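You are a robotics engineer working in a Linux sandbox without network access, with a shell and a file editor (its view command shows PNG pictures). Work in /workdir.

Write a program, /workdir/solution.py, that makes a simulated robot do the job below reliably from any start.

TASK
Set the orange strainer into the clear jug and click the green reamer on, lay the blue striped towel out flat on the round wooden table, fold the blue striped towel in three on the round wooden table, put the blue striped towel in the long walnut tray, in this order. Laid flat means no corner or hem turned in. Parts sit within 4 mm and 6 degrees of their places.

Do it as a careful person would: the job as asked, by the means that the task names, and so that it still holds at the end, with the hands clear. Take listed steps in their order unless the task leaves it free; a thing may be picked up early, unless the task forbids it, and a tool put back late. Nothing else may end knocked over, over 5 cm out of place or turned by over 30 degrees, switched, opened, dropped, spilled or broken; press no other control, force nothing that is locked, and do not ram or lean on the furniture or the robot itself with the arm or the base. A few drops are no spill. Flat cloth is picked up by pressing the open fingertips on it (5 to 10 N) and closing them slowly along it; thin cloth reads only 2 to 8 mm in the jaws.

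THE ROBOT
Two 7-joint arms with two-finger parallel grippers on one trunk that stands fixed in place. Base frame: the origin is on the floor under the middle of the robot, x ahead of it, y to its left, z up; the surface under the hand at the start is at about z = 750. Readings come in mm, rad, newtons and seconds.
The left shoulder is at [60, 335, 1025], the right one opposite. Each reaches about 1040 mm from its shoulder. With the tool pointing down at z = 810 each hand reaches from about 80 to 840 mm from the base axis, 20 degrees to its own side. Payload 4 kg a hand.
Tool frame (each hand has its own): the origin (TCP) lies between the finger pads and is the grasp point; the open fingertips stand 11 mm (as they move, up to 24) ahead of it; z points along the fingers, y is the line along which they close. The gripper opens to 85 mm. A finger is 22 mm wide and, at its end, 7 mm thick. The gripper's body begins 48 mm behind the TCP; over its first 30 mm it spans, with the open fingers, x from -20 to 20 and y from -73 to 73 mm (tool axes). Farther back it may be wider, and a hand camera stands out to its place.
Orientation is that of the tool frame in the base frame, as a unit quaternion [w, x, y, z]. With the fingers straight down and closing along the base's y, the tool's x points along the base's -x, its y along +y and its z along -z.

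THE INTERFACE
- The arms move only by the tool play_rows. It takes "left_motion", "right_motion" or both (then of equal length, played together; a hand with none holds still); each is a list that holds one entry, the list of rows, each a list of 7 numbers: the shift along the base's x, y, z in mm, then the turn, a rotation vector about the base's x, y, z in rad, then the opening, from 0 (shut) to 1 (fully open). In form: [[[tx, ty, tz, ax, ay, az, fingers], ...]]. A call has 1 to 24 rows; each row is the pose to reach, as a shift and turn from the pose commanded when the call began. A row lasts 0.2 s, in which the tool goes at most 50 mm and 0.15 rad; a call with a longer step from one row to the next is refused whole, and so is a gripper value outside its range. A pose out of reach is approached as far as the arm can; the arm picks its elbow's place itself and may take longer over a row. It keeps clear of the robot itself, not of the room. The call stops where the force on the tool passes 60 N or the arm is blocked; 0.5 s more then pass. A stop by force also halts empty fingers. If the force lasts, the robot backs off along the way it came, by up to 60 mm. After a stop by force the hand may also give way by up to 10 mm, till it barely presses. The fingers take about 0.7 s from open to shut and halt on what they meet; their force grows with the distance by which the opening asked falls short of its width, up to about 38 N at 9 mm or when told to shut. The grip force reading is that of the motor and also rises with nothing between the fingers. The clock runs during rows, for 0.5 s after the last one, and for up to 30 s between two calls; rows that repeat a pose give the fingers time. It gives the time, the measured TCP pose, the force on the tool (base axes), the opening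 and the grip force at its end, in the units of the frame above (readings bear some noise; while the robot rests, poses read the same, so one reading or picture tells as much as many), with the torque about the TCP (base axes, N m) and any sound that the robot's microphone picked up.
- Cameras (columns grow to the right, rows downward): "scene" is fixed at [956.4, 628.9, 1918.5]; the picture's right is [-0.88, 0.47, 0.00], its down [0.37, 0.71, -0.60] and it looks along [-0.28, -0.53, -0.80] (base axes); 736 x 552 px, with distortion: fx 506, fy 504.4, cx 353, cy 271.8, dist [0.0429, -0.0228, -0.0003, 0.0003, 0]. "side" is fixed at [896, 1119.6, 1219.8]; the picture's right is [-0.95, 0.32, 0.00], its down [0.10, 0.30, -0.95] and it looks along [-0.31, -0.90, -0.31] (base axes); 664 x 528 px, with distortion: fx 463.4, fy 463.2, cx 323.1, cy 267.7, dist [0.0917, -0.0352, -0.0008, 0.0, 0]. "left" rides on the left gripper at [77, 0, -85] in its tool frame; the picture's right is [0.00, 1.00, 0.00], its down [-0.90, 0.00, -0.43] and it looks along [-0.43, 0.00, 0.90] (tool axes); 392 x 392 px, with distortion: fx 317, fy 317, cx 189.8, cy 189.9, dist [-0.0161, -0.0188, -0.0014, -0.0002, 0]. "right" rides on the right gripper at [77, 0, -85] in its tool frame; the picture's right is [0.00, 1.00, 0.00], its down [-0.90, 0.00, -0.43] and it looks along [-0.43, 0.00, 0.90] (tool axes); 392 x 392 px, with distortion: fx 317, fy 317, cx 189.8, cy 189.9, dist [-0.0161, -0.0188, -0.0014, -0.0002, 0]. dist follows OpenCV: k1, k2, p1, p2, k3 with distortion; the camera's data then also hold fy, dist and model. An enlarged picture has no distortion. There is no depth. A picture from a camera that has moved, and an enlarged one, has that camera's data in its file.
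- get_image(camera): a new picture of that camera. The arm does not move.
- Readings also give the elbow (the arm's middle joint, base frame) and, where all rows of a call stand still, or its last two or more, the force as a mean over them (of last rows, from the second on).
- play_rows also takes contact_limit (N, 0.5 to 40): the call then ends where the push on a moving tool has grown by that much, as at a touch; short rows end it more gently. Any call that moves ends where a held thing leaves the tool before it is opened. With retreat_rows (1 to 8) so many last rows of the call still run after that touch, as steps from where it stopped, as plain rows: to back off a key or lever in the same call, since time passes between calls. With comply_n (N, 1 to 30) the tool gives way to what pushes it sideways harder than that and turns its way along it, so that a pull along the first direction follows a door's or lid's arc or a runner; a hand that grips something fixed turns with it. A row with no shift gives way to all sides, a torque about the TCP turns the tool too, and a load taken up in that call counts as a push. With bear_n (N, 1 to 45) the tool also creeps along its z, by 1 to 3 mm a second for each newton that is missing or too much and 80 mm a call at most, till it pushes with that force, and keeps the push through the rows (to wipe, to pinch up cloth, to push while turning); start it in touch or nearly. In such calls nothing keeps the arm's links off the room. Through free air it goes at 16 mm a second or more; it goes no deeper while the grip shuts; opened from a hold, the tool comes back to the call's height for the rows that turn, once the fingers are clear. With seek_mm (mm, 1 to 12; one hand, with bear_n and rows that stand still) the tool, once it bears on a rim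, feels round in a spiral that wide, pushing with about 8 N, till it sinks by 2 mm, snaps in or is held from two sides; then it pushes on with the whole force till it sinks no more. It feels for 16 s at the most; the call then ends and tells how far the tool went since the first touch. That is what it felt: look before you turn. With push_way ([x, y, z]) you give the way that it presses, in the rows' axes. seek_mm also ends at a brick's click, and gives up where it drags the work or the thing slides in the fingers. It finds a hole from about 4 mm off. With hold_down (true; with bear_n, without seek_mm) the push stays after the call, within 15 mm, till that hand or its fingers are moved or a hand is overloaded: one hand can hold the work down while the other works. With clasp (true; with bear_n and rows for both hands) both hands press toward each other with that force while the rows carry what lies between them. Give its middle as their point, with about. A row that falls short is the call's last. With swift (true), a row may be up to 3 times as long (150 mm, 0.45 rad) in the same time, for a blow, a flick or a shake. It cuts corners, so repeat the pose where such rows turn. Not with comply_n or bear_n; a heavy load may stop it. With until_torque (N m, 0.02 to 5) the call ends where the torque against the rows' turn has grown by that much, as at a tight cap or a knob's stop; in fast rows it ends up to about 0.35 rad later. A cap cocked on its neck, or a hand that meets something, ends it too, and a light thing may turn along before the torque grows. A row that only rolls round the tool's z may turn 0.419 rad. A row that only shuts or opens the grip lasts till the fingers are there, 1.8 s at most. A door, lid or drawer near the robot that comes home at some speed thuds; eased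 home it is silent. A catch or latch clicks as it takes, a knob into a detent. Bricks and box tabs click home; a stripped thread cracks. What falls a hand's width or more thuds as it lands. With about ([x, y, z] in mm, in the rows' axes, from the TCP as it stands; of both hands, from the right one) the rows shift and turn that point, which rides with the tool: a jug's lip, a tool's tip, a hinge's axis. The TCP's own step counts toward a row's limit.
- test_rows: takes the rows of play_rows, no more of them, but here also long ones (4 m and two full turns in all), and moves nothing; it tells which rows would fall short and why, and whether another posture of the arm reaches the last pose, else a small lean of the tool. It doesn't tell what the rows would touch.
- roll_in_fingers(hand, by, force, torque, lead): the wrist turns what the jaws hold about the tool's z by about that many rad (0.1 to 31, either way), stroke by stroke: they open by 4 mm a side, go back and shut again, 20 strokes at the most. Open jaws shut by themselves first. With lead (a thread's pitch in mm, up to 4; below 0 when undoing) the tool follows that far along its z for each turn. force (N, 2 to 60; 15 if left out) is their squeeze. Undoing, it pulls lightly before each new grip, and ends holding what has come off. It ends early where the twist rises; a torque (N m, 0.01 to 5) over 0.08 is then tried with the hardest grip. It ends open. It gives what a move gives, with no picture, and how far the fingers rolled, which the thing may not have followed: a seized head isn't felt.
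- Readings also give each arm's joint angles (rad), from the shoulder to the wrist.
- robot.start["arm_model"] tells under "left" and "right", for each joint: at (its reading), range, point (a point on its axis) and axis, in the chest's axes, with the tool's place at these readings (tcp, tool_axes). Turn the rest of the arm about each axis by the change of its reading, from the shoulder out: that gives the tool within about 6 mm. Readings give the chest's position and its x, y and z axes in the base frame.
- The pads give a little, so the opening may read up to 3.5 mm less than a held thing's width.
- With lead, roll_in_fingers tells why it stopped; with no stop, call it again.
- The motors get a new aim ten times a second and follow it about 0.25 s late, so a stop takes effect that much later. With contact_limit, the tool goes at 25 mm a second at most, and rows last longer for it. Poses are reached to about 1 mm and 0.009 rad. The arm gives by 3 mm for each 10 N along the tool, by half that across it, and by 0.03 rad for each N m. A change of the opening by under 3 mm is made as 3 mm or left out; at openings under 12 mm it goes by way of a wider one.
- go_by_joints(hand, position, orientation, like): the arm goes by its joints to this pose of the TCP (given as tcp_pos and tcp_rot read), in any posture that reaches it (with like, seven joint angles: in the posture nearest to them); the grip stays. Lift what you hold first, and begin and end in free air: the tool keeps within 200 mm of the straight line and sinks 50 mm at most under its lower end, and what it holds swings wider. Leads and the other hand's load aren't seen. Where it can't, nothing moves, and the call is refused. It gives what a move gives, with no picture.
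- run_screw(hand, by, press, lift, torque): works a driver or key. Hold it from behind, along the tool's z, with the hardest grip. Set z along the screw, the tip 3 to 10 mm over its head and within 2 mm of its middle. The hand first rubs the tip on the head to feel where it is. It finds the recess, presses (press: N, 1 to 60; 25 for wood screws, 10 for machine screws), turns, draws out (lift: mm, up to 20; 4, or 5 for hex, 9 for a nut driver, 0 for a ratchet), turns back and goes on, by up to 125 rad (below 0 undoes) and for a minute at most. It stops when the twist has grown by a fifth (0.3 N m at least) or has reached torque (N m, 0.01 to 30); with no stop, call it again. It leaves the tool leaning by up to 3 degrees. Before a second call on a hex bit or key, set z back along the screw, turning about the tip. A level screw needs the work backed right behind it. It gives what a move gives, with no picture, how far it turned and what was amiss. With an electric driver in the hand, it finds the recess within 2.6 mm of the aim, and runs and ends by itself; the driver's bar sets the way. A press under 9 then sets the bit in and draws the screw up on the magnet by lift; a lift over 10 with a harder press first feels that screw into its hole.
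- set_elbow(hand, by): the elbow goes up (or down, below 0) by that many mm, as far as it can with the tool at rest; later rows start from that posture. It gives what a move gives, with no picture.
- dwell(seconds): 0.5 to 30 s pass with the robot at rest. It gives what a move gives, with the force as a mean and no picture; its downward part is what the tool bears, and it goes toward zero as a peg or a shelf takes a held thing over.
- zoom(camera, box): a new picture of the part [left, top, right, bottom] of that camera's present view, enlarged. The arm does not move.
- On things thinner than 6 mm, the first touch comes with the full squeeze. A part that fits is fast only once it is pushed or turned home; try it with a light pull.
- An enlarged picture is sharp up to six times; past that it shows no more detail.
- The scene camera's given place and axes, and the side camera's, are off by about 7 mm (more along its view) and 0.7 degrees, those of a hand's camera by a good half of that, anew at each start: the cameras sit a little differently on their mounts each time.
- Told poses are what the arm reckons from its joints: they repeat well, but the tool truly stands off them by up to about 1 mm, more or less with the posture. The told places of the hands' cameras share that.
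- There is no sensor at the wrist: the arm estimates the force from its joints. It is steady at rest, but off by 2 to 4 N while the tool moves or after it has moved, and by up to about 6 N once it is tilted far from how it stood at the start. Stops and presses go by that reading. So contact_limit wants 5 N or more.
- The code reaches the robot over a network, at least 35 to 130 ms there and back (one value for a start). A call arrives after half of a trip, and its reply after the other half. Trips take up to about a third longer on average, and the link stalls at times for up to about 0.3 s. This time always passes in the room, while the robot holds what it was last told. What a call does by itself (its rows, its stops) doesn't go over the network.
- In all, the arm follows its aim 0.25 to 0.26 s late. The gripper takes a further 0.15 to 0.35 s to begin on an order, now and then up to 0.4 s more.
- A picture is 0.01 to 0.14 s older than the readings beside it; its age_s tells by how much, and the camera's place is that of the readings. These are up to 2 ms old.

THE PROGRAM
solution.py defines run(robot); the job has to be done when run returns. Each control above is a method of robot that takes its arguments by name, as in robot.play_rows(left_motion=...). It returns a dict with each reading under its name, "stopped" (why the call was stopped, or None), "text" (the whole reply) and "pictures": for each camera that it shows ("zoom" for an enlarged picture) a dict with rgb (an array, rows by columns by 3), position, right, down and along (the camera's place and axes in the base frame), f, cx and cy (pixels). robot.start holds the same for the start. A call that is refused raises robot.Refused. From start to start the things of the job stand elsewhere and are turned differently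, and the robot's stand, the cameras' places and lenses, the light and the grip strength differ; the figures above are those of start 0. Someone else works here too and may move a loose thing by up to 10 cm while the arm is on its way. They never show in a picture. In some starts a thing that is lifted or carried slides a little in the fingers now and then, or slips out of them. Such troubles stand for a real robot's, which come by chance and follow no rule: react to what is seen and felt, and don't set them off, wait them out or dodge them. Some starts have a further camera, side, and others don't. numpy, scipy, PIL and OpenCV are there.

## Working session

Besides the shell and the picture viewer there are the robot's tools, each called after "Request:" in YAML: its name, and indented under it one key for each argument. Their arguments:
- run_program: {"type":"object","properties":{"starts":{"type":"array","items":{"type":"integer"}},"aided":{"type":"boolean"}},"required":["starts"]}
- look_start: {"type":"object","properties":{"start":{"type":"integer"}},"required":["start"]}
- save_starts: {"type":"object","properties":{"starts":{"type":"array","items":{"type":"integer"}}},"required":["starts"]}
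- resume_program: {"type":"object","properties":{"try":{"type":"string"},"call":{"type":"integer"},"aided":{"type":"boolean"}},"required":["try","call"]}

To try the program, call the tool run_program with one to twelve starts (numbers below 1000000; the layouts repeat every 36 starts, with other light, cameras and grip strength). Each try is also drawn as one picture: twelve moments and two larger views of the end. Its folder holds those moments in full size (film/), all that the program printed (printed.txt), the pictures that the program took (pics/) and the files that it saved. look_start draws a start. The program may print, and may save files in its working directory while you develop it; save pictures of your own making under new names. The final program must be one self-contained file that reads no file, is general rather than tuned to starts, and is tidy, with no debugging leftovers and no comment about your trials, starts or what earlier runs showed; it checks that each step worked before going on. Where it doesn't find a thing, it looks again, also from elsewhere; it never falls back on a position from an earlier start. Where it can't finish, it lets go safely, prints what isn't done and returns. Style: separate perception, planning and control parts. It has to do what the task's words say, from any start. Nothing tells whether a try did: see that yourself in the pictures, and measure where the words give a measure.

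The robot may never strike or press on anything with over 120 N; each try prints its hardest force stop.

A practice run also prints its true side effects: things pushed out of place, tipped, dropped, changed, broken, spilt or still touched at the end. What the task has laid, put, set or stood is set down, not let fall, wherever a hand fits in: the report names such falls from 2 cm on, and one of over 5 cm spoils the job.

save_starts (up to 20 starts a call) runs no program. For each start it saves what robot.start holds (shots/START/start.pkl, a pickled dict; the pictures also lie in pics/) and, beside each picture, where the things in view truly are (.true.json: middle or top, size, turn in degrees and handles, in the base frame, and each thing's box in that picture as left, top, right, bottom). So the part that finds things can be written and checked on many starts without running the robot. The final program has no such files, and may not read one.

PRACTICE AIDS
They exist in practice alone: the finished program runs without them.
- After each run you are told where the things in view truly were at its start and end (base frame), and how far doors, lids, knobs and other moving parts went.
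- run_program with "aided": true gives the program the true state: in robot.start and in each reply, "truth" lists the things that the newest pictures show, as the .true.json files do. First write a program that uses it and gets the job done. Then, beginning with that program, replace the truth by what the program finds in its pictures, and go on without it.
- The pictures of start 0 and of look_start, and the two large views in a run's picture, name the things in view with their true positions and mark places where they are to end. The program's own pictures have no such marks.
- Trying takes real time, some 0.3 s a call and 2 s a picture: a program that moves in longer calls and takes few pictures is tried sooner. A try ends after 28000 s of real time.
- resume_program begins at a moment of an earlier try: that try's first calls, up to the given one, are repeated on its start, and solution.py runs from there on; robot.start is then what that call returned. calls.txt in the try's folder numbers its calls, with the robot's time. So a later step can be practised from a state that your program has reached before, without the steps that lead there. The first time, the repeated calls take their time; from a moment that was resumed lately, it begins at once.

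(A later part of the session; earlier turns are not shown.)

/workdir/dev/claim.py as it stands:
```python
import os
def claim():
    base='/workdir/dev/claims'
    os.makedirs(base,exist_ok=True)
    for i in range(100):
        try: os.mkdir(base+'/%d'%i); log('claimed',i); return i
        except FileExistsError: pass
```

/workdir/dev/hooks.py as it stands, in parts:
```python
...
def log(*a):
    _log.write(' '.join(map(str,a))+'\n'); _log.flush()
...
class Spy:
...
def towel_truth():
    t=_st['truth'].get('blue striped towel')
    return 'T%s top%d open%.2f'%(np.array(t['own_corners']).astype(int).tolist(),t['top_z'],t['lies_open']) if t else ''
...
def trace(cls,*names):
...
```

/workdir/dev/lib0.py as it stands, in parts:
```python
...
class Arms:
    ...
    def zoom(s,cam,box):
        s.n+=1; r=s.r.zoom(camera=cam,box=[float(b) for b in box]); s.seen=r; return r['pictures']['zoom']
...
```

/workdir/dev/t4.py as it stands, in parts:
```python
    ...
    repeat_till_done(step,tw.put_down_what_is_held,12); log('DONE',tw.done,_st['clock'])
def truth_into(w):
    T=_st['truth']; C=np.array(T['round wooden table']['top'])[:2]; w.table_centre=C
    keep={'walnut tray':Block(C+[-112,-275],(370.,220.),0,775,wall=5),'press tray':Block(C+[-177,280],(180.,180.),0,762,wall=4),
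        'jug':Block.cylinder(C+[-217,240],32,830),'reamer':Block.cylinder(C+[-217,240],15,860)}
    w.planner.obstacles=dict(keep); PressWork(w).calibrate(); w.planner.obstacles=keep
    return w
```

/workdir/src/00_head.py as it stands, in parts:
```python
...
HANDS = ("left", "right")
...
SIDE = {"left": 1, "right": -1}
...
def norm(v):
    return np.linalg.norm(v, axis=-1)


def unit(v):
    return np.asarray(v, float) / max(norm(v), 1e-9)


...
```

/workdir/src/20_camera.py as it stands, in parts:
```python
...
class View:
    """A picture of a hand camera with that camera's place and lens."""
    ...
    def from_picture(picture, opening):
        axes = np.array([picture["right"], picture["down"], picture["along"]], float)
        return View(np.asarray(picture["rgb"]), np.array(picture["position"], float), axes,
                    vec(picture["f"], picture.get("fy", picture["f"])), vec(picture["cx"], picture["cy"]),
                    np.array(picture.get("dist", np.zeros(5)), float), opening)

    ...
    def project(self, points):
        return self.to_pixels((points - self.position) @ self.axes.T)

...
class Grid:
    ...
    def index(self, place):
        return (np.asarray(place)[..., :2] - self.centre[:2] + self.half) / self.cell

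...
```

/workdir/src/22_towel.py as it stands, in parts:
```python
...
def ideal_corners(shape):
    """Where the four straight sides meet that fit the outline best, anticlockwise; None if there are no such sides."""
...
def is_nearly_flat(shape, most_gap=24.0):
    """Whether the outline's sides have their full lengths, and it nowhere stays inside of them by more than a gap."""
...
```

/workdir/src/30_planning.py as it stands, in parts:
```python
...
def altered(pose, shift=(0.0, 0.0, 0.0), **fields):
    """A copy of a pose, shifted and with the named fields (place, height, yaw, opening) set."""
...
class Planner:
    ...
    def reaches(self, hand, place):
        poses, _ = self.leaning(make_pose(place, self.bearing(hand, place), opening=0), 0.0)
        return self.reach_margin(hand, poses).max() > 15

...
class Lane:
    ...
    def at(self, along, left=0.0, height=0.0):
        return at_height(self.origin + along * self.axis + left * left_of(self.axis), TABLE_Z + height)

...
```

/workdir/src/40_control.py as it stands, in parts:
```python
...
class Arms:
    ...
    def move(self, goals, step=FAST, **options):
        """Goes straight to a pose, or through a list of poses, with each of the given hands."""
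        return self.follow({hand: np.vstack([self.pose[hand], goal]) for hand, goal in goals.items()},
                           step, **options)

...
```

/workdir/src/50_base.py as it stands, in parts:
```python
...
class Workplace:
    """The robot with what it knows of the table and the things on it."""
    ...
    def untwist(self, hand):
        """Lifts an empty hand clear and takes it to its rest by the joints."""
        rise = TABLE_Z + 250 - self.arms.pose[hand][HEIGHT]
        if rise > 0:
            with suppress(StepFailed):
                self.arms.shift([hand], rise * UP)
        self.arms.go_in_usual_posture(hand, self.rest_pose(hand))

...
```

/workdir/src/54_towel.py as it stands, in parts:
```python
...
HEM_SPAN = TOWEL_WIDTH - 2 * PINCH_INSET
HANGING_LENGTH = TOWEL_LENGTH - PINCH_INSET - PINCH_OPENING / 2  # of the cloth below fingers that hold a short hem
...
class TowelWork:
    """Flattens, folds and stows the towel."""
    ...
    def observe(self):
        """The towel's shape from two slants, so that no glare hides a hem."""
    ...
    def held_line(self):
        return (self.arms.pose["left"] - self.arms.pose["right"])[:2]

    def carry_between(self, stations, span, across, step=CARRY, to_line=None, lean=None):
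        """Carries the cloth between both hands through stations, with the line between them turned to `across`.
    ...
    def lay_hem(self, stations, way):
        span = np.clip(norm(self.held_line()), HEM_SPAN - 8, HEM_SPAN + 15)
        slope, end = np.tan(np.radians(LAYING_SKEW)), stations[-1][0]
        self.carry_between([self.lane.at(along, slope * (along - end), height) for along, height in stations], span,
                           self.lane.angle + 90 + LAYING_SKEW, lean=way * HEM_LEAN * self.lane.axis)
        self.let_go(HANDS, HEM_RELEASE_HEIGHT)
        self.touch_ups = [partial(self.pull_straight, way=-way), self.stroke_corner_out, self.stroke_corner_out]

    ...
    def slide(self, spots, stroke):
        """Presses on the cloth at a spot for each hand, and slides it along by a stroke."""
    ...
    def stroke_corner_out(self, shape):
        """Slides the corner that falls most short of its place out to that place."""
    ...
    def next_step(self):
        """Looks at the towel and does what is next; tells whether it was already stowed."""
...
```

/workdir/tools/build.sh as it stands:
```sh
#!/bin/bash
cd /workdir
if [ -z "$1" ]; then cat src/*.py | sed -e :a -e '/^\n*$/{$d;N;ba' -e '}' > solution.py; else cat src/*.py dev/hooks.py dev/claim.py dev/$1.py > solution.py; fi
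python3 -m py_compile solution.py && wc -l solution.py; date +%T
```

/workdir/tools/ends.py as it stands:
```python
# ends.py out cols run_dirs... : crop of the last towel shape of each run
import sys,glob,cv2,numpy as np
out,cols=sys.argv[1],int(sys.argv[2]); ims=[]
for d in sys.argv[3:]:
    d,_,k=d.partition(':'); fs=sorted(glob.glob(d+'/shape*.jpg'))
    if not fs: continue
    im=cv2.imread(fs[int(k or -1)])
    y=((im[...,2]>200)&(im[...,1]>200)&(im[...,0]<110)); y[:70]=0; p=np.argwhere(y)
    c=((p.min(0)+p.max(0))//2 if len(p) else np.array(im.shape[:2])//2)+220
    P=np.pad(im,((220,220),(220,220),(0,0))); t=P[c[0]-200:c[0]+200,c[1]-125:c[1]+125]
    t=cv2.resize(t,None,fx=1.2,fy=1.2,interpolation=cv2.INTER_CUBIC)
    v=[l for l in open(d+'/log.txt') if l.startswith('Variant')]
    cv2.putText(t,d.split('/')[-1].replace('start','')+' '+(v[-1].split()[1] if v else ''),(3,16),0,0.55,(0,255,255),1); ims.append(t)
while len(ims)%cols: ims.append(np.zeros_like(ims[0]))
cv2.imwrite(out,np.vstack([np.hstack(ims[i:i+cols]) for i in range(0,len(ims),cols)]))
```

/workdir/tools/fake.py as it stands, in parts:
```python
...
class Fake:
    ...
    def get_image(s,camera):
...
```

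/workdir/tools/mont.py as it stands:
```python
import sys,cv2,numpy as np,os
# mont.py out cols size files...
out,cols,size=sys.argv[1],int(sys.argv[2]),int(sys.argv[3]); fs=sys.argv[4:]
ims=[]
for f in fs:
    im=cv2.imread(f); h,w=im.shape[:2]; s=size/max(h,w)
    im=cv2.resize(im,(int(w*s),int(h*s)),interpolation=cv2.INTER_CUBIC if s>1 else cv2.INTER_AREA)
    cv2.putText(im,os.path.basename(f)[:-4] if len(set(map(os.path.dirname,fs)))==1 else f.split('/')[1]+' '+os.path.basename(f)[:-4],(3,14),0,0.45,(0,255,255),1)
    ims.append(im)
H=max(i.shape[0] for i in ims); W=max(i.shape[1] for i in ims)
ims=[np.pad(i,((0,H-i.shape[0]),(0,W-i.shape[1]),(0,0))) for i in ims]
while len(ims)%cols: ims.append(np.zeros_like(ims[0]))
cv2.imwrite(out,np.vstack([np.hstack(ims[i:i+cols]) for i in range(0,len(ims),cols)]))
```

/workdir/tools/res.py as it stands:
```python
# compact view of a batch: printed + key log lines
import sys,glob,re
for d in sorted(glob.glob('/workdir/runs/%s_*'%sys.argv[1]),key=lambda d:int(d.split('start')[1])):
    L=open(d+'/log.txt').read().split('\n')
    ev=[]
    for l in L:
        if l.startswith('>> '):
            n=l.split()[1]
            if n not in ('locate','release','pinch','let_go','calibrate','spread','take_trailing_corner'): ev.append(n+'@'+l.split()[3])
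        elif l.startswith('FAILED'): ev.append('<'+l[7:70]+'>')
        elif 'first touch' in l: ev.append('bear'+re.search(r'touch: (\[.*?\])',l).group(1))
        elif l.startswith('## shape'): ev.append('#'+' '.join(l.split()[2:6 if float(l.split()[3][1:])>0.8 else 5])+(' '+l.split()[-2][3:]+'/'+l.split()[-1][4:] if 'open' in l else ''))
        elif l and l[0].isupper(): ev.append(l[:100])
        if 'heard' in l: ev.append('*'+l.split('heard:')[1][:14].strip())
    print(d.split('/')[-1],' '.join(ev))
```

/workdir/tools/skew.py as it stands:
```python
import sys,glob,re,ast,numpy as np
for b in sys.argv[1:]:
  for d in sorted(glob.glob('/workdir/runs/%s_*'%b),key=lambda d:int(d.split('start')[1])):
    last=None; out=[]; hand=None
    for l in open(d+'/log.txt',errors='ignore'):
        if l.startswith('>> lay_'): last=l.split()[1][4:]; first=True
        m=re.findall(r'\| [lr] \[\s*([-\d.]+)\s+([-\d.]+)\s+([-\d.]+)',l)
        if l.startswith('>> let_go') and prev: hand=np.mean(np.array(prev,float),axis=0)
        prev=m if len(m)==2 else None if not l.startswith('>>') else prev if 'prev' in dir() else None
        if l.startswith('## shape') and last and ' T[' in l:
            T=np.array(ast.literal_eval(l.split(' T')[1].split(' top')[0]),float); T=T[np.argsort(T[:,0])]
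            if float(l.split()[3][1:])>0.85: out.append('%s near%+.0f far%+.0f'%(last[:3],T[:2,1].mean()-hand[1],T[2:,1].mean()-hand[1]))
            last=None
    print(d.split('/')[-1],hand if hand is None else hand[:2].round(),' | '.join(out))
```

Request:
run_program:
  starts: [35,12,24,13,1,29,3,5,16,4,0,7]
  aided: true

```text
start 35: the program ran to its end; ended at 221 s after 92 calls; force stops 0; side effects: none; picture: runs/059_start35/film.png
truly, at the start (base frame, mm): press jug middle [616.0, -141.0, 784.0], turned -90.0 degrees; press strainer middle [701.0, -141.0, 767.0], turned -90.0 degrees; reamer middle [656.0, -56.0, 776.0], turned -90.0 degrees; blue striped towel middle [586.0, -368.0, 770.0], its own corners [[476.0, -325.0, 756.0], [485.0, -433.0, 753.0], [614.0, -395.0, 780.0], [683.0, -305.0, 751.0]], 24% lying open; round wooden table top [833.0, -381.0, 750.0], turned -90.0 degrees; long walnut tray inside top [721.0, -656.0, 755.0], turned -90.0 degrees; press tray middle [656.0, -101.0, 756.0], turned -90.0 degrees
truly, at the end (base frame, mm): press jug middle [616.0, -141.0, 784.0], turned -90.0 degrees; press strainer middle [701.0, -141.0, 767.0], turned -90.0 degrees; reamer middle [656.0, -56.0, 776.0], turned -90.0 degrees; blue striped towel middle [724.0, -662.0, 760.0], its own corners [[863.0, -579.0, 757.0], [569.0, -616.0, 756.0], [574.0, -737.0, 766.0], [863.0, -721.0, 756.0]], 34% lying open; round wooden table top [833.0, -381.0, 750.0], turned -90.0 degrees; long walnut tray inside top [721.0, -656.0, 755.0], turned -90.0 degrees; checked napkin middle [348.0, 536.0, 619.0], its own corners [[449.0, 600.0, 601.0], [445.0, 515.0, 601.0], [367.0, 398.0, 601.0], [273.0, 579.0, 605.0]], 29% lying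 open

start 12: the program ran to its end; ended at 325 s after 131 calls; force stops 0; side effects: none; picture: runs/059_start12/film.png
truly, at the start (base frame, mm): press jug middle [616.0, -141.0, 784.0], turned -90.0 degrees; press strainer middle [701.0, -141.0, 767.0], turned -90.0 degrees; reamer middle [656.0, -56.0, 776.0], turned -90.0 degrees; blue striped towel middle [586.0, -368.0, 770.0], its own corners [[476.0, -325.0, 756.0], [485.0, -433.0, 753.0], [614.0, -395.0, 780.0], [683.0, -305.0, 751.0]], 24% lying open; round wooden table top [833.0, -381.0, 750.0], turned -90.0 degrees; long walnut tray inside top [721.0, -656.0, 755.0], turned -90.0 degrees; press tray middle [656.0, -101.0, 756.0], turned -90.0 degrees
truly, at the end (base frame, mm): press jug middle [616.0, -141.0, 784.0], turned -90.0 degrees; press strainer middle [701.0, -141.0, 767.0], turned -90.0 degrees; reamer middle [656.0, -56.0, 776.0], turned -90.0 degrees; blue striped towel middle [658.0, -333.0, 751.0], its own corners [[439.0, -182.0, 754.0], [436.0, -477.0, 751.0], [879.0, -484.0, 751.0], [861.0, -207.0, 751.0]], 99% lying open; round wooden table top [833.0, -381.0, 750.0], turned -90.0 degrees; long walnut tray inside top [721.0, -656.0, 755.0], turned -90.0 degrees; checked napkin middle [348.0, 536.0, 619.0], its own corners [[449.0, 600.0, 601.0], [445.0, 515.0, 601.0], [367.0, 398.0, 601.0], [273.0, 579.0, 605.0]], 29% lying open

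start 24: the program ran to its end; ended at 251 s after 100 calls; force stops 0; side effects: none; picture: runs/059_start24/film.png
truly, at the start (base frame, mm): press jug middle [666.0, 59.0, 784.0], turned -90.0 degrees; press strainer middle [751.0, 59.0, 767.0], turned -90.0 degrees; reamer middle [706.0, 144.0, 776.0], turned -90.0 degrees; blue striped towel middle [636.0, -168.0, 770.0], its own corners [[526.0, -125.0, 756.0], [535.0, -233.0, 753.0], [664.0, -195.0, 780.0], [733.0, -105.0, 751.0]], 24% lying open; round wooden table top [883.0, -181.0, 750.0], turned -90.0 degrees; long walnut tray inside top [771.0, -456.0, 755.0], turned -90.0 degrees; press tray middle [706.0, 99.0, 756.0], turned -90.0 degrees
truly, at the end (base frame, mm): press jug middle [666.0, 59.0, 784.0], turned -90.0 degrees; press strainer middle [751.0, 59.0, 767.0], turned -90.0 degrees; reamer middle [706.0, 144.0, 776.0], turned -90.0 degrees; blue striped towel middle [773.0, -459.0, 762.0], its own corners [[910.0, -384.0, 756.0], [621.0, -403.0, 766.0], [631.0, -518.0, 764.0], [905.0, -529.0, 756.0]], 33% lying open; round wooden table top [883.0, -181.0, 750.0], turned -90.0 degrees; long walnut tray inside top [771.0, -456.0, 755.0], turned -90.0 degrees

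start 13: the program ran to its end; ended at 337 s after 135 calls; force stops 0; side effects: none; picture: runs/059_start13/film.png
truly, at the start (base frame, mm): press jug middle [666.0, 9.0, 784.0], turned -90.0 degrees; press strainer middle [751.0, 9.0, 767.0], turned -90.0 degrees; reamer middle [706.0, 94.0, 776.0], turned -90.0 degrees; blue striped towel middle [636.0, -218.0, 770.0], its own corners [[526.0, -175.0, 756.0], [535.0, -283.0, 753.0], [664.0, -245.0, 780.0], [733.0, -155.0, 751.0]], 24% lying open; round wooden table top [883.0, -231.0, 750.0], turned -90.0 degrees; long walnut tray inside top [771.0, -506.0, 755.0], turned -90.0 degrees
truly, at the end (base frame, mm): press jug middle [666.0, 9.0, 784.0], turned -90.0 degrees; press strainer middle [751.0, 9.0, 767.0], turned -90.0 degrees; reamer middle [706.0, 94.0, 776.0], turned -90.0 degrees; blue striped towel middle [780.0, -519.0, 761.0], its own corners [[903.0, -455.0, 756.0], [625.0, -519.0, 758.0], [640.0, -587.0, 768.0], [922.0, -579.0, 758.0]], 35% lying open; round wooden table top [883.0, -231.0, 750.0], turned -90.0 degrees; long walnut tray inside top [771.0, -506.0, 755.0], turned -90.0 degrees

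start 1: the program ran to its end; ended at 273 s after 112 calls; force stops 0; side effects: none; picture: runs/059_start1/film.png
truly, at the start (base frame, mm): press jug middle [516.0, 59.0, 784.0], turned -90.0 degrees; press strainer middle [601.0, 59.0, 767.0], turned -90.0 degrees; reamer middle [556.0, 144.0, 776.0], turned -90.0 degrees; blue striped towel middle [486.0, -168.0, 770.0], its own corners [[376.0, -125.0, 756.0], [385.0, -233.0, 753.0], [514.0, -195.0, 780.0], [583.0, -105.0, 751.0]], 24% lying open; round wooden table top [733.0, -181.0, 750.0], turned -90.0 degrees; long walnut tray inside top [621.0, -456.0, 755.0], turned -90.0 degrees; press tray middle [556.0, 99.0, 756.0], turned -90.0 degrees; long walnut tray middle [621.0, -456.0, 762.0], turned -90.0 degrees
truly, at the end (base frame, mm): press jug middle [516.0, 59.0, 784.0], turned -90.0 degrees; press strainer middle [601.0, 59.0, 767.0], turned -90.0 degrees; reamer middle [556.0, 144.0, 776.0], turned -90.0 degrees; blue striped towel middle [635.0, -454.0, 759.0], its own corners [[784.0, -385.0, 757.0], [489.0, -387.0, 757.0], [491.0, -539.0, 756.0], [770.0, -503.0, 772.0]], 35% lying open; round wooden table top [733.0, -181.0, 750.0], turned -90.0 degrees; long walnut tray inside top [621.0, -456.0, 755.0], turned -90.0 degrees; press tray middle [556.0, 99.0, 756.0], turned -90.0 degrees

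start 29: the program ran to its end; ended at 220 s after 92 calls; force stops 0; side effects: none; picture: runs/059_start29/film.png
truly, at the start (base frame, mm): press jug middle [516.0, 9.0, 784.0], turned -90.0 degrees; press strainer middle [601.0, 9.0, 767.0], turned -90.0 degrees; reamer middle [556.0, 94.0, 776.0], turned -90.0 degrees; blue striped towel middle [486.0, -218.0, 770.0], its own corners [[376.0, -175.0, 756.0], [385.0, -283.0, 753.0], [514.0, -245.0, 780.0], [583.0, -155.0, 751.0]], 24% lying open; round wooden table top [733.0, -231.0, 750.0], turned -90.0 degrees; long walnut tray inside top [621.0, -506.0, 755.0], turned -90.0 degrees; press tray middle [556.0, 49.0, 756.0], turned -90.0 degrees; long walnut tray middle [621.0, -506.0, 762.0], turned -90.0 degrees
truly, at the end (base frame, mm): press jug middle [516.0, 9.0, 784.0], turned -90.0 degrees; press strainer middle [601.0, 9.0, 767.0], turned -90.0 degrees; reamer middle [556.0, 94.0, 776.0], turned -90.0 degrees; blue striped towel middle [625.0, -507.0, 762.0], its own corners [[763.0, -444.0, 756.0], [483.0, -445.0, 756.0], [500.0, -570.0, 767.0], [750.0, -583.0, 758.0]], 31% lying open; round wooden table top [733.0, -231.0, 750.0], turned -90.0 degrees; long walnut tray inside top [621.0, -506.0, 755.0], turned -90.0 degrees
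Trying anew: what was held has slipped

start 3: the program ran to its end; ended at 329 s after 133 calls; force stops 0; side effects: none; picture: runs/059_start3/film.png
truly, at the start (base frame, mm): press jug middle [616.0, -91.0, 784.0], turned -90.0 degrees; press strainer middle [701.0, -91.0, 767.0], turned -90.0 degrees; reamer middle [656.0, -6.0, 776.0], turned -90.0 degrees; blue striped towel middle [586.0, -318.0, 770.0], its own corners [[476.0, -275.0, 756.0], [485.0, -383.0, 753.0], [614.0, -345.0, 780.0], [683.0, -255.0, 751.0]], 24% lying open; round wooden table top [833.0, -331.0, 750.0], turned -90.0 degrees; long walnut tray inside top [721.0, -606.0, 755.0], turned -90.0 degrees; press tray middle [656.0, -51.0, 756.0], turned -90.0 degrees
truly, at the end (base frame, mm): press jug middle [616.0, -91.0, 784.0], turned -90.0 degrees; press strainer middle [701.0, -91.0, 767.0], turned -90.0 degrees; reamer middle [656.0, -6.0, 776.0], turned -90.0 degrees; blue striped towel middle [663.0, -351.0, 751.0], its own corners [[438.0, -211.0, 757.0], [451.0, -504.0, 751.0], [889.0, -488.0, 751.0], [864.0, -214.0, 751.0]], 98% lying open; round wooden table top [833.0, -331.0, 750.0], turned -90.0 degrees; long walnut tray inside top [721.0, -606.0, 755.0], turned -90.0 degrees; checked napkin middle [348.0, 586.0, 619.0], its own corners [[449.0, 650.0, 601.0], [445.0, 565.0, 601.0], [367.0, 448.0, 601.0], [273.0, 629.0, 605.0]], 29% lying open

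start 5: the program ran to its end; ended at 244 s after 104 calls; force stops 0; side effects: none; picture: runs/059_start5/film.png
truly, at the start (base frame, mm): press jug middle [616.0, -91.0, 784.0], turned -90.0 degrees; press strainer middle [701.0, -91.0, 767.0], turned -90.0 degrees; reamer middle [656.0, -6.0, 776.0], turned -90.0 degrees; blue striped towel middle [586.0, -318.0, 770.0], its own corners [[476.0, -275.0, 756.0], [485.0, -383.0, 753.0], [614.0, -345.0, 780.0], [683.0, -255.0, 751.0]], 24% lying open; round wooden table top [833.0, -331.0, 750.0], turned -90.0 degrees; long walnut tray inside top [721.0, -606.0, 755.0], turned -90.0 degrees
truly, at the end (base frame, mm): press jug middle [616.0, -91.0, 784.0], turned -90.0 degrees; press strainer middle [701.0, -91.0, 767.0], turned -90.0 degrees; reamer middle [656.0, -6.0, 776.0], turned -90.0 degrees; blue striped towel middle [727.0, -607.0, 760.0], its own corners [[876.0, -535.0, 757.0], [583.0, -520.0, 756.0], [592.0, -699.0, 756.0], [837.0, -687.0, 756.0]], 37% lying open; round wooden table top [833.0, -331.0, 750.0], turned -90.0 degrees; long walnut tray inside top [721.0, -606.0, 755.0], turned -90.0 degrees

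start 16: the program ran to its end; ended at 301 s after 121 calls; force stops 0; side effects: none; picture: runs/059_start16/film.png
truly, at the start (base frame, mm): press jug middle [616.0, -141.0, 784.0], turned -90.0 degrees; press strainer middle [701.0, -141.0, 767.0], turned -90.0 degrees; reamer middle [656.0, -56.0, 776.0], turned -90.0 degrees; blue striped towel middle [586.0, -368.0, 770.0], its own corners [[476.0, -325.0, 756.0], [485.0, -433.0, 753.0], [614.0, -395.0, 780.0], [683.0, -305.0, 751.0]], 24% lying open; round wooden table top [833.0, -381.0, 750.0], turned -90.0 degrees; long walnut tray inside top [721.0, -656.0, 755.0], turned -90.0 degrees; press tray middle [656.0, -101.0, 756.0], turned -90.0 degrees
truly, at the end (base frame, mm): press jug middle [616.0, -141.0, 784.0], turned -90.0 degrees; press strainer middle [701.0, -141.0, 767.0], turned -90.0 degrees; reamer middle [656.0, -56.0, 776.0], turned -90.0 degrees; blue striped towel middle [729.0, -658.0, 761.0], its own corners [[876.0, -598.0, 756.0], [598.0, -595.0, 757.0], [584.0, -734.0, 757.0], [834.0, -717.0, 772.0]], 32% lying open; round wooden table top [833.0, -381.0, 750.0], turned -90.0 degrees; long walnut tray inside top [721.0, -656.0, 755.0], turned -90.0 degrees; checked napkin middle [348.0, 536.0, 619.0], its own corners [[449.0, 600.0, 601.0], [445.0, 515.0, 601.0], [367.0, 398.0, 601.0], [273.0, 579.0, 605.0]], 29% lying open

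start 4: the program ran to its end; ended at 254 s after 108 calls; force stops 0; side effects: none; picture: runs/059_start4/film.png
truly, at the start (base frame, mm): press jug middle [666.0, 9.0, 784.0], turned -90.0 degrees; press strainer middle [751.0, 9.0, 767.0], turned -90.0 degrees; reamer middle [706.0, 94.0, 776.0], turned -90.0 degrees; blue striped towel middle [636.0, -218.0, 770.0], its own corners [[526.0, -175.0, 756.0], [535.0, -283.0, 753.0], [664.0, -245.0, 780.0], [733.0, -155.0, 751.0]], 24% lying open; round wooden table top [883.0, -231.0, 750.0], turned -90.0 degrees; long walnut tray inside top [771.0, -506.0, 755.0], turned -90.0 degrees; press tray middle [706.0, 49.0, 756.0], turned -90.0 degrees
truly, at the end (base frame, mm): press jug middle [666.0, 9.0, 784.0], turned -90.0 degrees; press strainer middle [751.0, 9.0, 767.0], turned -90.0 degrees; reamer middle [706.0, 94.0, 776.0], turned -90.0 degrees; blue striped towel middle [783.0, -507.0, 760.0], its own corners [[919.0, -436.0, 756.0], [636.0, -443.0, 757.0], [642.0, -589.0, 756.0], [907.0, -580.0, 760.0]], 32% lying open; round wooden table top [883.0, -231.0, 750.0], turned -90.0 degrees; long walnut tray inside top [771.0, -506.0, 755.0], turned -90.0 degrees

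start 0: the program ran to its end; ended at 237 s after 97 calls; force stops 0; side effects: none; picture: runs/059_start0/film.png
truly, at the start (base frame, mm): press jug middle [566.0, -41.0, 784.0], turned -90.0 degrees; press strainer middle [651.0, -41.0, 767.0], turned -90.0 degrees; reamer middle [606.0, 44.0, 776.0], turned -90.0 degrees; blue striped towel middle [536.0, -268.0, 770.0], its own corners [[426.0, -225.0, 756.0], [435.0, -333.0, 753.0], [564.0, -295.0, 780.0], [633.0, -205.0, 751.0]], 24% lying open; round wooden table top [783.0, -281.0, 750.0], turned -90.0 degrees; long walnut tray inside top [671.0, -556.0, 755.0], turned -90.0 degrees; press tray middle [606.0, -1.0, 756.0], turned -90.0 degrees
truly, at the end (base frame, mm): press jug middle [566.0, -41.0, 784.0], turned -90.0 degrees; press strainer middle [651.0, -41.0, 767.0], turned -90.0 degrees; reamer middle [606.0, 44.0, 776.0], turned -90.0 degrees; blue striped towel middle [672.0, -554.0, 761.0], its own corners [[815.0, -501.0, 756.0], [524.0, -510.0, 756.0], [534.0, -557.0, 769.0], [774.0, -620.0, 771.0]], 31% lying open; round wooden table top [783.0, -281.0, 750.0], turned -90.0 degrees; long walnut tray inside top [671.0, -556.0, 755.0], turned -90.0 degrees

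start 7: the program ran to its end; ended at 311 s after 126 calls; force stops 0; side effects: none; picture: runs/059_start7/film.png
truly, at the start (base frame, mm): press jug middle [566.0, 9.0, 784.0], turned -90.0 degrees; press strainer middle [651.0, 9.0, 767.0], turned -90.0 degrees; reamer middle [606.0, 94.0, 776.0], turned -90.0 degrees; blue striped towel middle [536.0, -218.0, 770.0], its own corners [[426.0, -175.0, 756.0], [435.0, -283.0, 753.0], [564.0, -245.0, 780.0], [633.0, -155.0, 751.0]], 24% lying open; round wooden table top [783.0, -231.0, 750.0], turned -90.0 degrees; long walnut tray inside top [671.0, -506.0, 755.0], turned -90.0 degrees; press tray middle [606.0, 49.0, 756.0], turned -90.0 degrees
truly, at the end (base frame, mm): press jug middle [566.0, 9.0, 784.0], turned -90.0 degrees; press strainer middle [651.0, 9.0, 767.0], turned -90.0 degrees; reamer middle [606.0, 94.0, 776.0], turned -90.0 degrees; blue striped towel middle [541.0, -235.0, 752.0], its own corners [[322.0, -99.0, 765.0], [330.0, -375.0, 751.0], [759.0, -379.0, 755.0], [743.0, -102.0, 751.0]], 95% lying open; round wooden table top [783.0, -231.0, 750.0], turned -90.0 degrees; long walnut tray inside top [671.0, -506.0, 755.0], turned -90.0 degrees
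```

```bash
cd /workdir; python3 tools/res.py 059 | sed 's/#1 .*#3 /#3 /; s/ Pose \[[^]]*\]//; s/stroke_corner_out/STROKE/g; s/pull_straight/PULL/g; s/take_hem@[0-9]* //g; s/ [0-9]*x[0-9]* q/ q/g' | cut -c1-800; python3 tools/skew.py 059; python3 tools/ends.py view/e.jpg 5 runs/059_start{35,24,13,1,29,5,16,4,0}
```

```text
059_start0 Variant i70 #3 A0.948 q431x292/19/40 766/0.98 PULL@51 #4 A0.961 q440x293/6/76 762/0.99 fold@59 #5 A0.321 153x304 773/0.33 stow@73 5.6 #6 A0.287 146x295 794/0.31 STOP DONE 2 237.3
059_start1 Variant r70 #3 A0.839 q385x290/15/52 779/0.86 lay_outward@60 #4 A0.965 q436x295/5/70 766/0.98 fold@72 #5 A0.341 157x302 764/0.37 stow@87 5.2 #6 A0.327 160x296 790/0.35 STOP DONE 2 272.6
059_start3 Variant i70 #3 A0.978 q442x297/14/49 762/0.98 PULL@50 #4 A0.985 q447x297/14/52 759/0.99 STROKE@59 #5 A0.986 q445x296/12/51 759/1.00 STROKE@68 #6 A0.988 q445x295/13/53 759/1.00 lay_outward@84 #7 A0.966 q437x294/25/68 766/0.97 PULL@95 #8 A0.981 q445x295/18/37 762/0.99 #9 A0.972 q444x293/20/42 762/0.99 STROKE@108 #10 A0.978 q444x293/12/0 760/0.99 #11 A0.969 q446x290/12/51 760/0.99 STROKE@121 #12 A0.971 q447x293/13/0 761/0.98 #13 A0.963 q444x289/13/48 761/0.98 STOP DONE 0 328.6
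059_start4 Variant r70 #3 A0.972 q436x294/20/37 769/0.98 PULL@50 #4 A0.980 q442x295/13/45 764/1.00 STROKE@58 #5 A0.984 q446x293/6/64 759/1.00 fold@66 #6 A0.324 153x302 774/0.34 stow@83 5.5 #7 A0.314 156x297 787/0.32 STOP DONE 2 254.0
059_start5 Variant r85 #3 A0.967 q436x295/8/68 766/0.98 #4 A0.950 q432x291/16/46 766/0.98 PULL@55 #5 A0.971 q441x292/10/70 764/0.99 fold@64 #6 A0.353 164x302 773/0.36 stow@80 6.4 #7 A0.349 182x293 789/0.37 STOP DONE 2 243.8
059_start7 Variant i85 #3 A0.955 q434x293/14/49 761/0.97 PULL@52 #4 A0.969 q441x293/14/47 760/0.99 STROKE@61 #5 A0.974 q439x292/13/54 760/0.99 STROKE@69 #6 A0.973 q441x293/12/53 760/0.99 lay_outward@84 #7 A0.904 q409x292/11/60 767/0.92 PULL@94 #8 A0.905 q411x294/9/0 767/0.92 #9 A0.900 q410x293/11/63 767/0.92 STROKE@108 STROKE@108 lay_inward@115 #10 A0.945 q429x296/17/55 766/0.95 STOP DONE 0 311.0
059_start12 Variant r85 #3 A0.964 q443x294/14/47 774/0.99 PULL@50 #4 A0.970 q445x293/14/48 771/1.00 STROKE@58 #5 A0.977 q445x294/12/53 771/1.00 STROKE@67 #6 A0.977 q445x294/12/53 771/1.00 lay_outward@83 #7 A0.969 q438x296/21/55 765/0.98 PULL@94 #8 A0.977 q441x296/16/48 764/0.99 #9 A0.974 q443x295/17/50 764/0.99 STROKE@106 #10 A0.970 q443x295/18/0 763/1.00 #11 A0.970 q445x295/17/45 763/1.00 STROKE@118 #12 A0.958 q444x295/18/0 762/0.99 #13 A0.959 q445x294/17/44 762/0.99 STOP DONE 0 325.2
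059_start13 Variant i70 #3 A0.971 q441x295/23/40 764/0.98 PULL@49 #4 A0.981 q444x296/23/43 763/1.00 STROKE@57 #5 A0.974 q443x297/21/43 763/0.99 STROKE@65 #6 A0.955 q443x297/22/42 766/0.97 lay_outward@83 #7 A0.976 q442x297/8/57 764/0.99 fold@94 #8 A0.325 155x306 771/0.34 stow@110 4.9 #9 A0.334 179x309 780/0.35 STOP DONE 2 337.2
059_start16 Variant i85 #3 A0.919 q395x299/14/50 769/0.92 PULL@53 #4 A0.919 q394x299/14/52 769/0.92 STROKE@62 STROKE@62 lay_outward@70 #5 A0.995 q441x298/9/73 769/0.99 fold@81 #6 A0.356 162x306 774/0.37 stow@97 5.2 #7 A0.311 162x295 790/0.32 STOP DONE 2 300.5
059_start24 Variant r85 #3 A0.961 q437x293/14/49 763/0.98 PULL@51 #4 A0.967 q441x294/9/60 761/1.00 fold@61 #5 A0.353 166x299 773/0.37 stow@76 4.8 #6 A0.305 166x291 796/0.33 STOP DONE 2 250.3
059_start29 Variant i85 #3 A0.967 q444x291/9/72 763/0.98 fold@52 #4 A0.360 164x307 768/0.37 stow@67 6.4 #5 A0.292 165x277 788/0.31 STOP DONE 2 219.4
059_start35 Variant r70 #3 A0.974 q443x294/11/62 770/0.98 fold@51 #4 A0.346 159x317 777/0.36 stow@67 4.8 #5 A0.331 158x307 791/0.34 STOP DONE 2 220.9
059_start0 [ 376. -270.] inw near-1 far+16
059_start1 [ 358. -169.] out near+5 far-2
059_start3 [ 830. -318.] inw near-5 far-1 | out near-36 far+6
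059_start4 [ 485. -235.] inw near-9 far-25
059_start5 [ 427. -329.] inw near-10 far-2
059_start7 [ 384. -220.] inw near-10 far+1 | out near-25 far-5 | inw near-17 far-21
059_start12 [ 831. -367.] inw near-7 far+0 | out near+24 far+11
059_start13 [ 511. -220.] inw near-3 far+18 | out near-3 far+6
059_start16 [ 462. -369.] inw near+1 far-1 | out near-6 far+6
059_start24 [ 490. -176.] inw near+1 far-12Traceback (most recent call last):
  File "/workdir/tools/skew.py", line 12, in <module>
    if float(l.split()[3][1:])>0.85: out.append('%s near%+.0f far%+.0f'%(last[:3],T[:2,1].mean()-hand[1],T[2:,1].mean()-hand[1]))
                                                                                                 ~~~~^^^
TypeError: 'NoneType' object is not subscriptable
```

View /workdir/view/e.jpg

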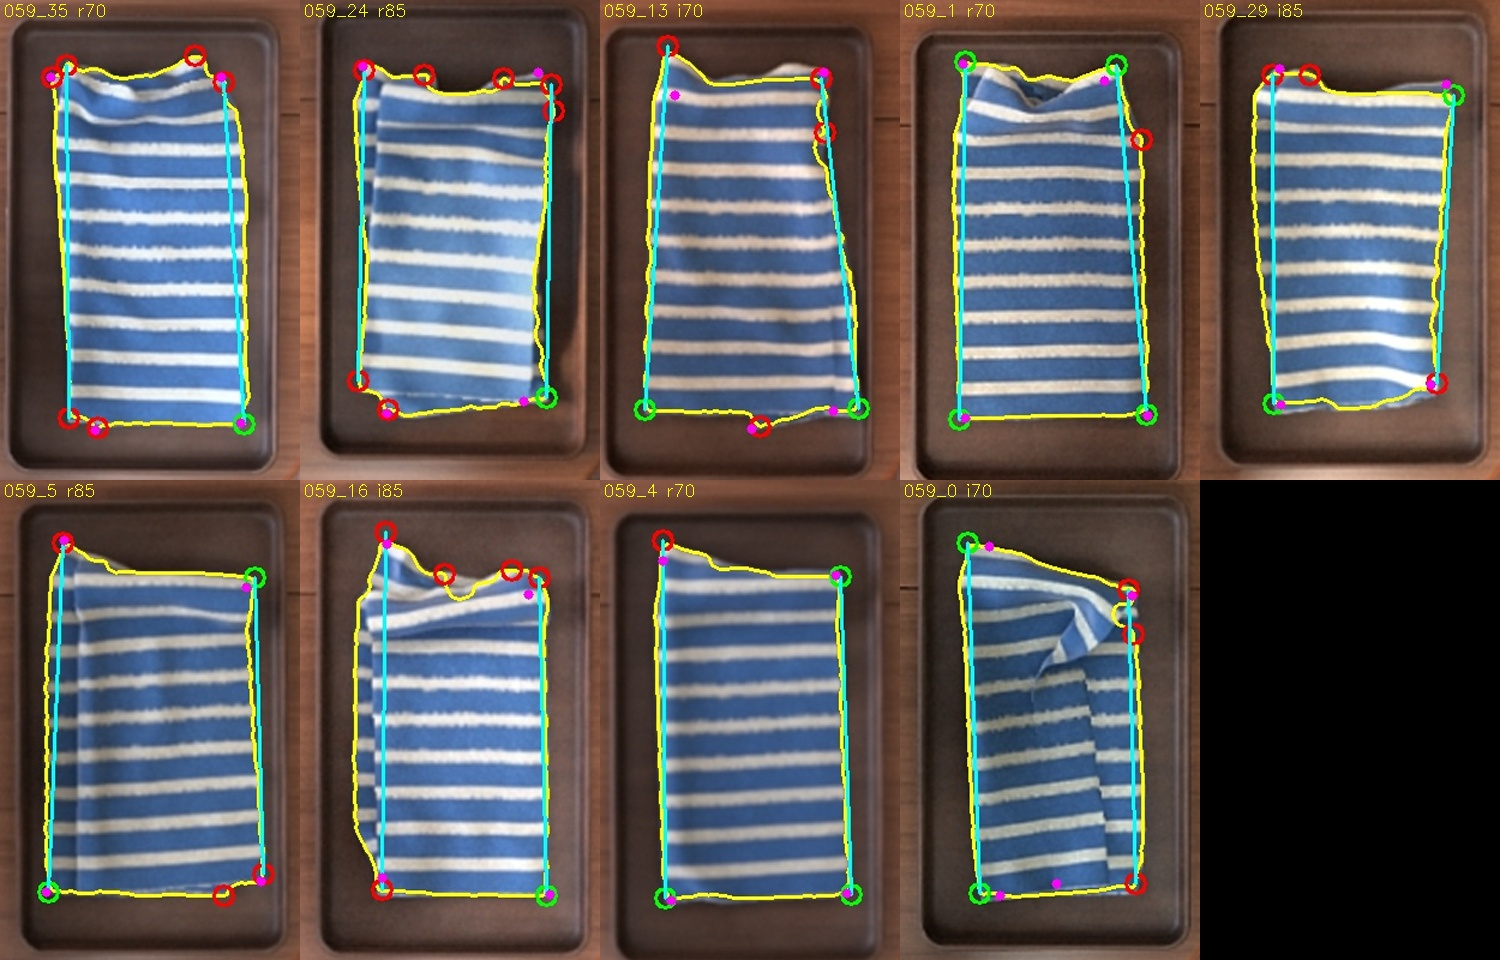

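```bash
cd /workdir && for s in 0 3 4 7 12 13 16 1 24; do grep -a '## shape [34] ' runs/059_start$s/log.txt | sed "s/.*T\[/$s [/"; done; python3 - <<'E'
import cv2,numpy as np,re,ast
rows=[]
for s,ks in ((3,(2,3,4,6,7,8)),(7,(2,3,4,6,7,10)),(12,(2,3,4,6,7,8)),(13,(2,3,4,6,7,7)),(16,(2,3,4,4,5,5))):
    rows+=['runs/059_start%d/shape%02d.jpg'%(s,k) for k in ks[:5]]
open('/tmp/fs','w').write(' '.join(rows))
E
python3 tools/mont.py view/m.jpg 10 400 $(cat /tmp/fs | cut -d' ' -f1-20); python3 -c "
import cv2;i=cv2.imread('/workdir/view/m.jpg');h,w=i.shape[:2];import numpy as np
t=[i[r*h//2:(r+1)*h//2,c*w//10+20:(c+1)*w//10-20] for r in range(2) for c in range(10)]
cv2.imwrite('/workdir/view/m.jpg',np.vstack([np.hstack(t[k:k+5]) for k in range(0,20,5)]))"
```

```text
0 [[311, -132, 751], [336, -412, 751], [762, -400, 751], [750, -110, 751]] top766 open0.98
0 [[351, -129, 751], [367, -414, 752], [809, -398, 751], [797, -107, 751]] top762 open0.99
3 [[371, -179, 756], [382, -468, 751], [811, -456, 751], [788, -182, 751]] top762 open0.98
3 [[409, -179, 758], [420, -470, 751], [857, -454, 751], [835, -181, 751]] top759 open0.99
4 [[432, -84, 751], [434, -372, 751], [861, -390, 751], [871, -98, 751]] top769 open0.98
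4 [[475, -82, 751], [471, -372, 751], [907, -391, 751], [919, -99, 751]] top764 open1.00
7 [[314, -91, 758], [332, -371, 751], [763, -357, 751], [735, -84, 751]] top761 open0.97
7 [[356, -84, 760], [370, -368, 752], [809, -354, 751], [782, -82, 751]] top760 open0.99
12 [[367, -230, 755], [384, -517, 764], [814, -503, 751], [785, -230, 751]] top774 open0.99
12 [[406, -231, 754], [426, -521, 761], [862, -501, 751], [831, -228, 751]] top771 open1.00
13 [[416, -78, 751], [445, -367, 752], [879, -329, 751], [823, -73, 751]] top764 open0.98
13 [[456, -75, 751], [488, -364, 752], [925, -325, 751], [869, -69, 751]] top763 open1.00
16 [[357, -232, 763], [452, -501, 769], [800, -506, 751], [776, -231, 751]] top769 open0.92
16 [[403, -229, 764], [497, -499, 769], [846, -505, 751], [823, -230, 751]] top769 open0.92
1 [[317, -35, 760], [299, -317, 756], [681, -342, 751], [679, -68, 751]] top779 open0.86
1 [[348, -20, 751], [350, -312, 754], [785, -319, 751], [777, -27, 751]] top766 open0.98
24 [[433, -27, 752], [424, -309, 751], [864, -327, 751], [870, -35, 751]] top763 open0.98
24 [[474, -27, 751], [467, -312, 751], [910, -328, 751], [917, -37, 751]] top761 open1.00
```

View /workdir/view/m.jpg

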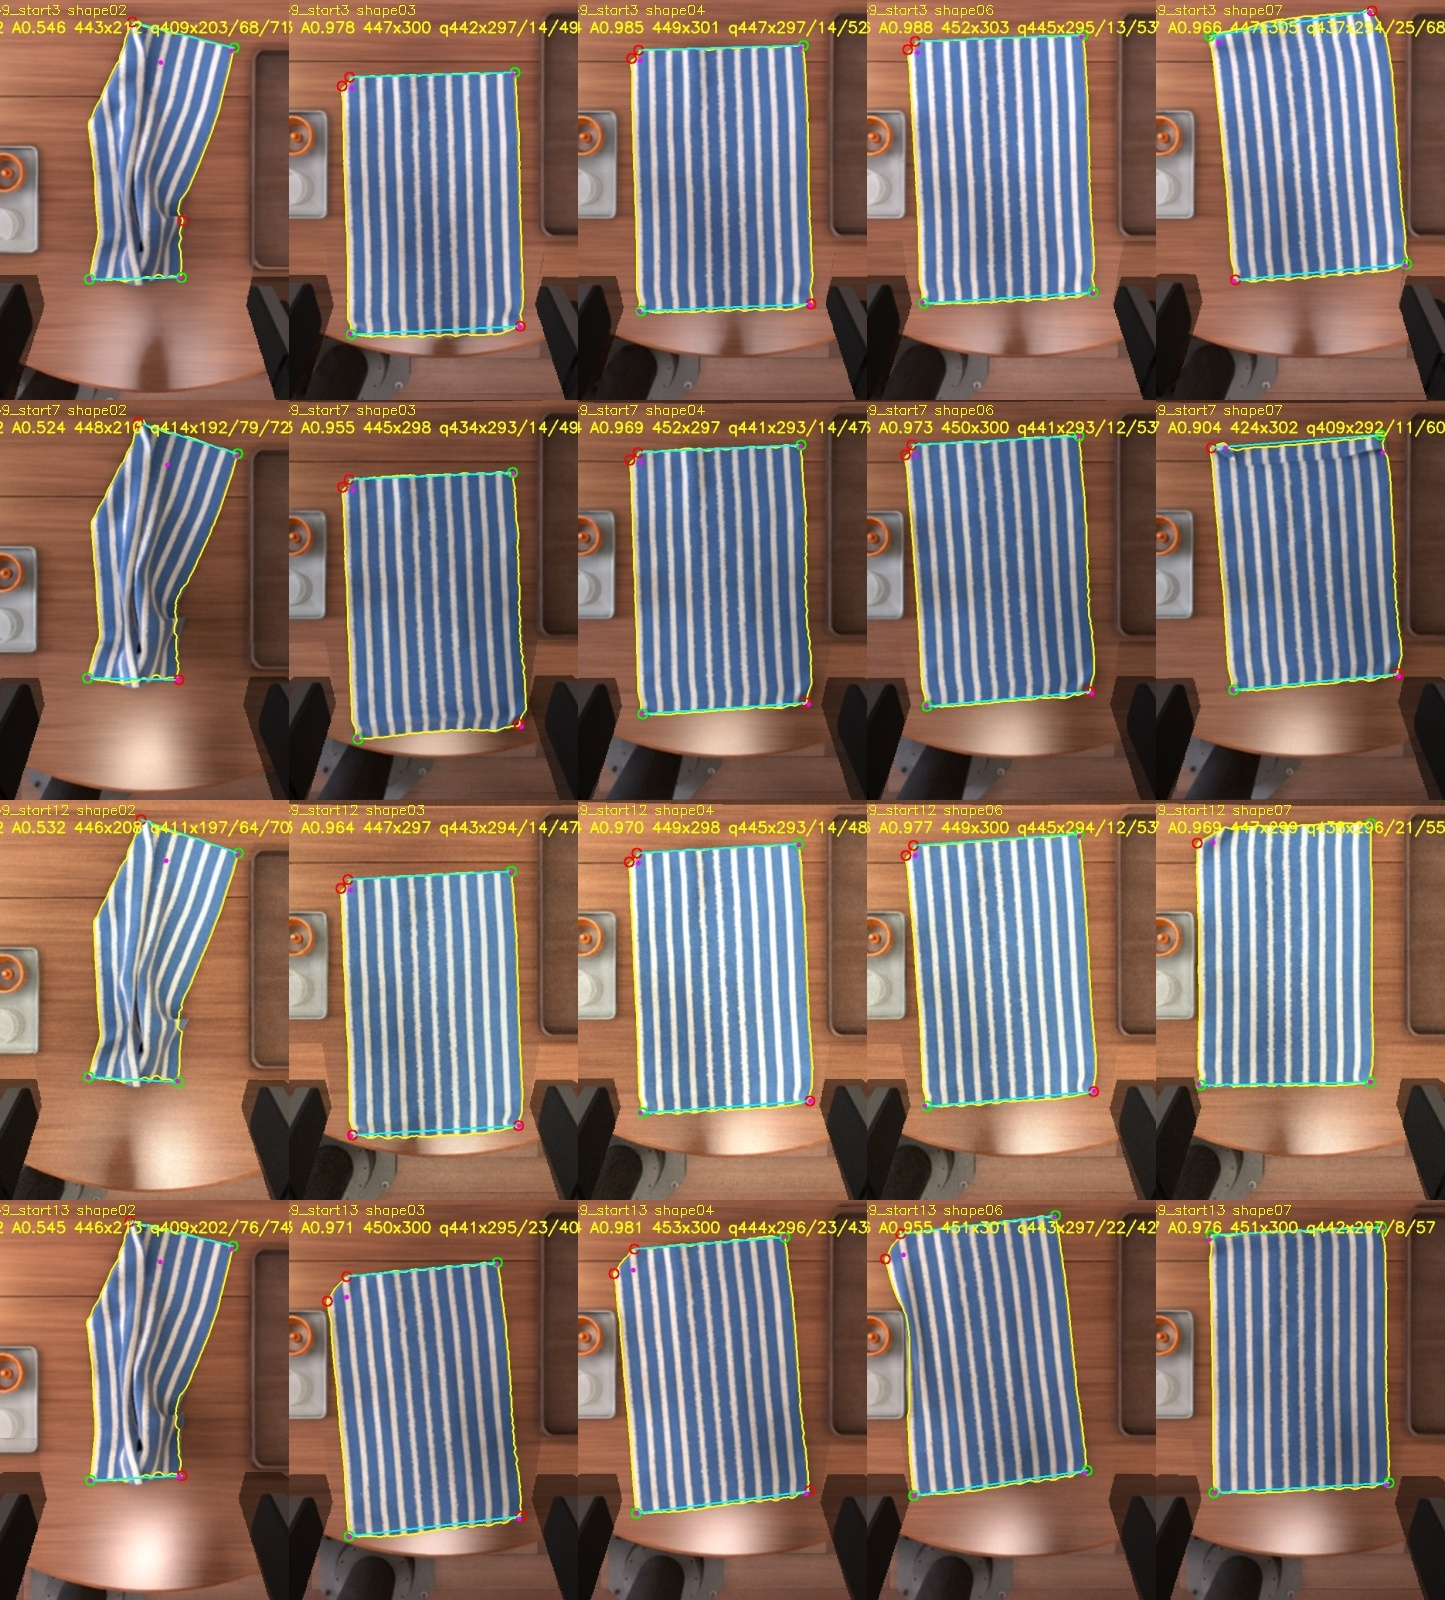

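```bash
cd /workdir && python3 - <<'E'
s=open('dev/t4.py').read()
open('dev/lib4.py','w').write(s[s.index('def truth_into'):])
E
cat dev/lib4.py > dev/t5.py; cat >> dev/t5.py <<'E'
def peek(self,tag):
    r=self.arms.robot; p=self.arms.pose['left'][:3]-[0,0,385]; pic=r.get_image(camera='scene')['pictures']['scene']
    u=View.from_picture(pic,0).project(p); b=[int(u[0]-40),int(u[1]-40),int(u[0]+40),int(u[1]+40)]
    im=np.asarray(r.zoom(camera='scene',box=b)['pictures']['zoom']['rgb'])[...,::-1]
    cv2.imwrite(tag+'.jpg',im); log('Peek',tag,towel_truth())
def lay_inward(self):
    hang = HANGING_LENGTH
    far = next(along for along in range(500, 0, -10) if all(self.planner.reaches(
        hand, self.lane.at(along, SIDE[hand] * HEM_SPAN / 2, hang + 25)) for hand in HANDS))
    end = np.clip(far - hang - 55, 5, 20); log('Far',far)
    span = np.clip(norm(self.held_line()), HEM_SPAN - 8, HEM_SPAN + 15)
    self.carry_between([self.lane.at(far-160,10,hang+70)],span,self.lane.angle+92)
    peek(self,'h0')
    if V&1:
        rows={h:[altered(self.arms.pose[h],(dx,0,dz)) for dx,dz in ((70,20),(-60,-30),(-60,-30),(70,20),(70,20),(-60,-30),(-60,-30),(0,0))] for h in HANDS}
        self.arms.move(rows,step=145,swift=True,rest=8)
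    else: self.arms.move({h:self.arms.pose[h] for h in HANDS},rest=16)
    peek(self,'h1')
    if V&2: st=[(far - 60, hang + 45), (far, hang + 22), (far - 120, hang - 12), (far - 280, 175),(end + 40, 50), (end, 38)]
    else: st=[(far - 60, hang + 45), (far, hang + 25), (far - 70, hang - 25), (far - 280, 175),(end + 40, 50), (end, 38)]
    self.lay_hem(st,-1)
TowelWork.lay_inward=lay_inward; trace(TowelWork,'lay_inward')
def tuck(shape):
    c=ideal_corners(shape)
    if c is None: return
    g=cdist(c,shape.outline).min(axis=1)
    k=max(range(4),key=lambda k:(c[k]-shape.centre)@[1,1])
    inward = unit(unit(c[k - 1] - c[k]) + unit(c[k - 3] - c[k])); log('Gap D',g[k].round(1))
    return (c[k],inward,g[k]) if g[k]>11 else None
def run(robot):
    global V
    robot=Spy(robot); v=claim(); V=v%4; log('Variant',['plain','shake','graze','shakegraze'][V])
    w=Workplace(robot)
    for h in HANDS: w.untwist(h)
    truth_into(w); tw=TowelWork(w)
    try:
        tw.next_step(); tw.next_step(); s=tw.observe()
        for depth,way in ((8,30),(22,36)):
            t=tuck(s)
            if not t: break
            c,inw,g=t; tw.slide({'left':c+(g+depth)*inw},way*inw); s=tw.observe()
            if not is_nearly_flat(s,14): 
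                with suppress(NoWay): tw.stroke_corner_out(s); s=tw.observe()
    except StepFailed as e: log('FAILED',e)
E
rm -rf dev/claims; tools/build.sh t5
```

```text
2028 solution.py
00:13:15
```

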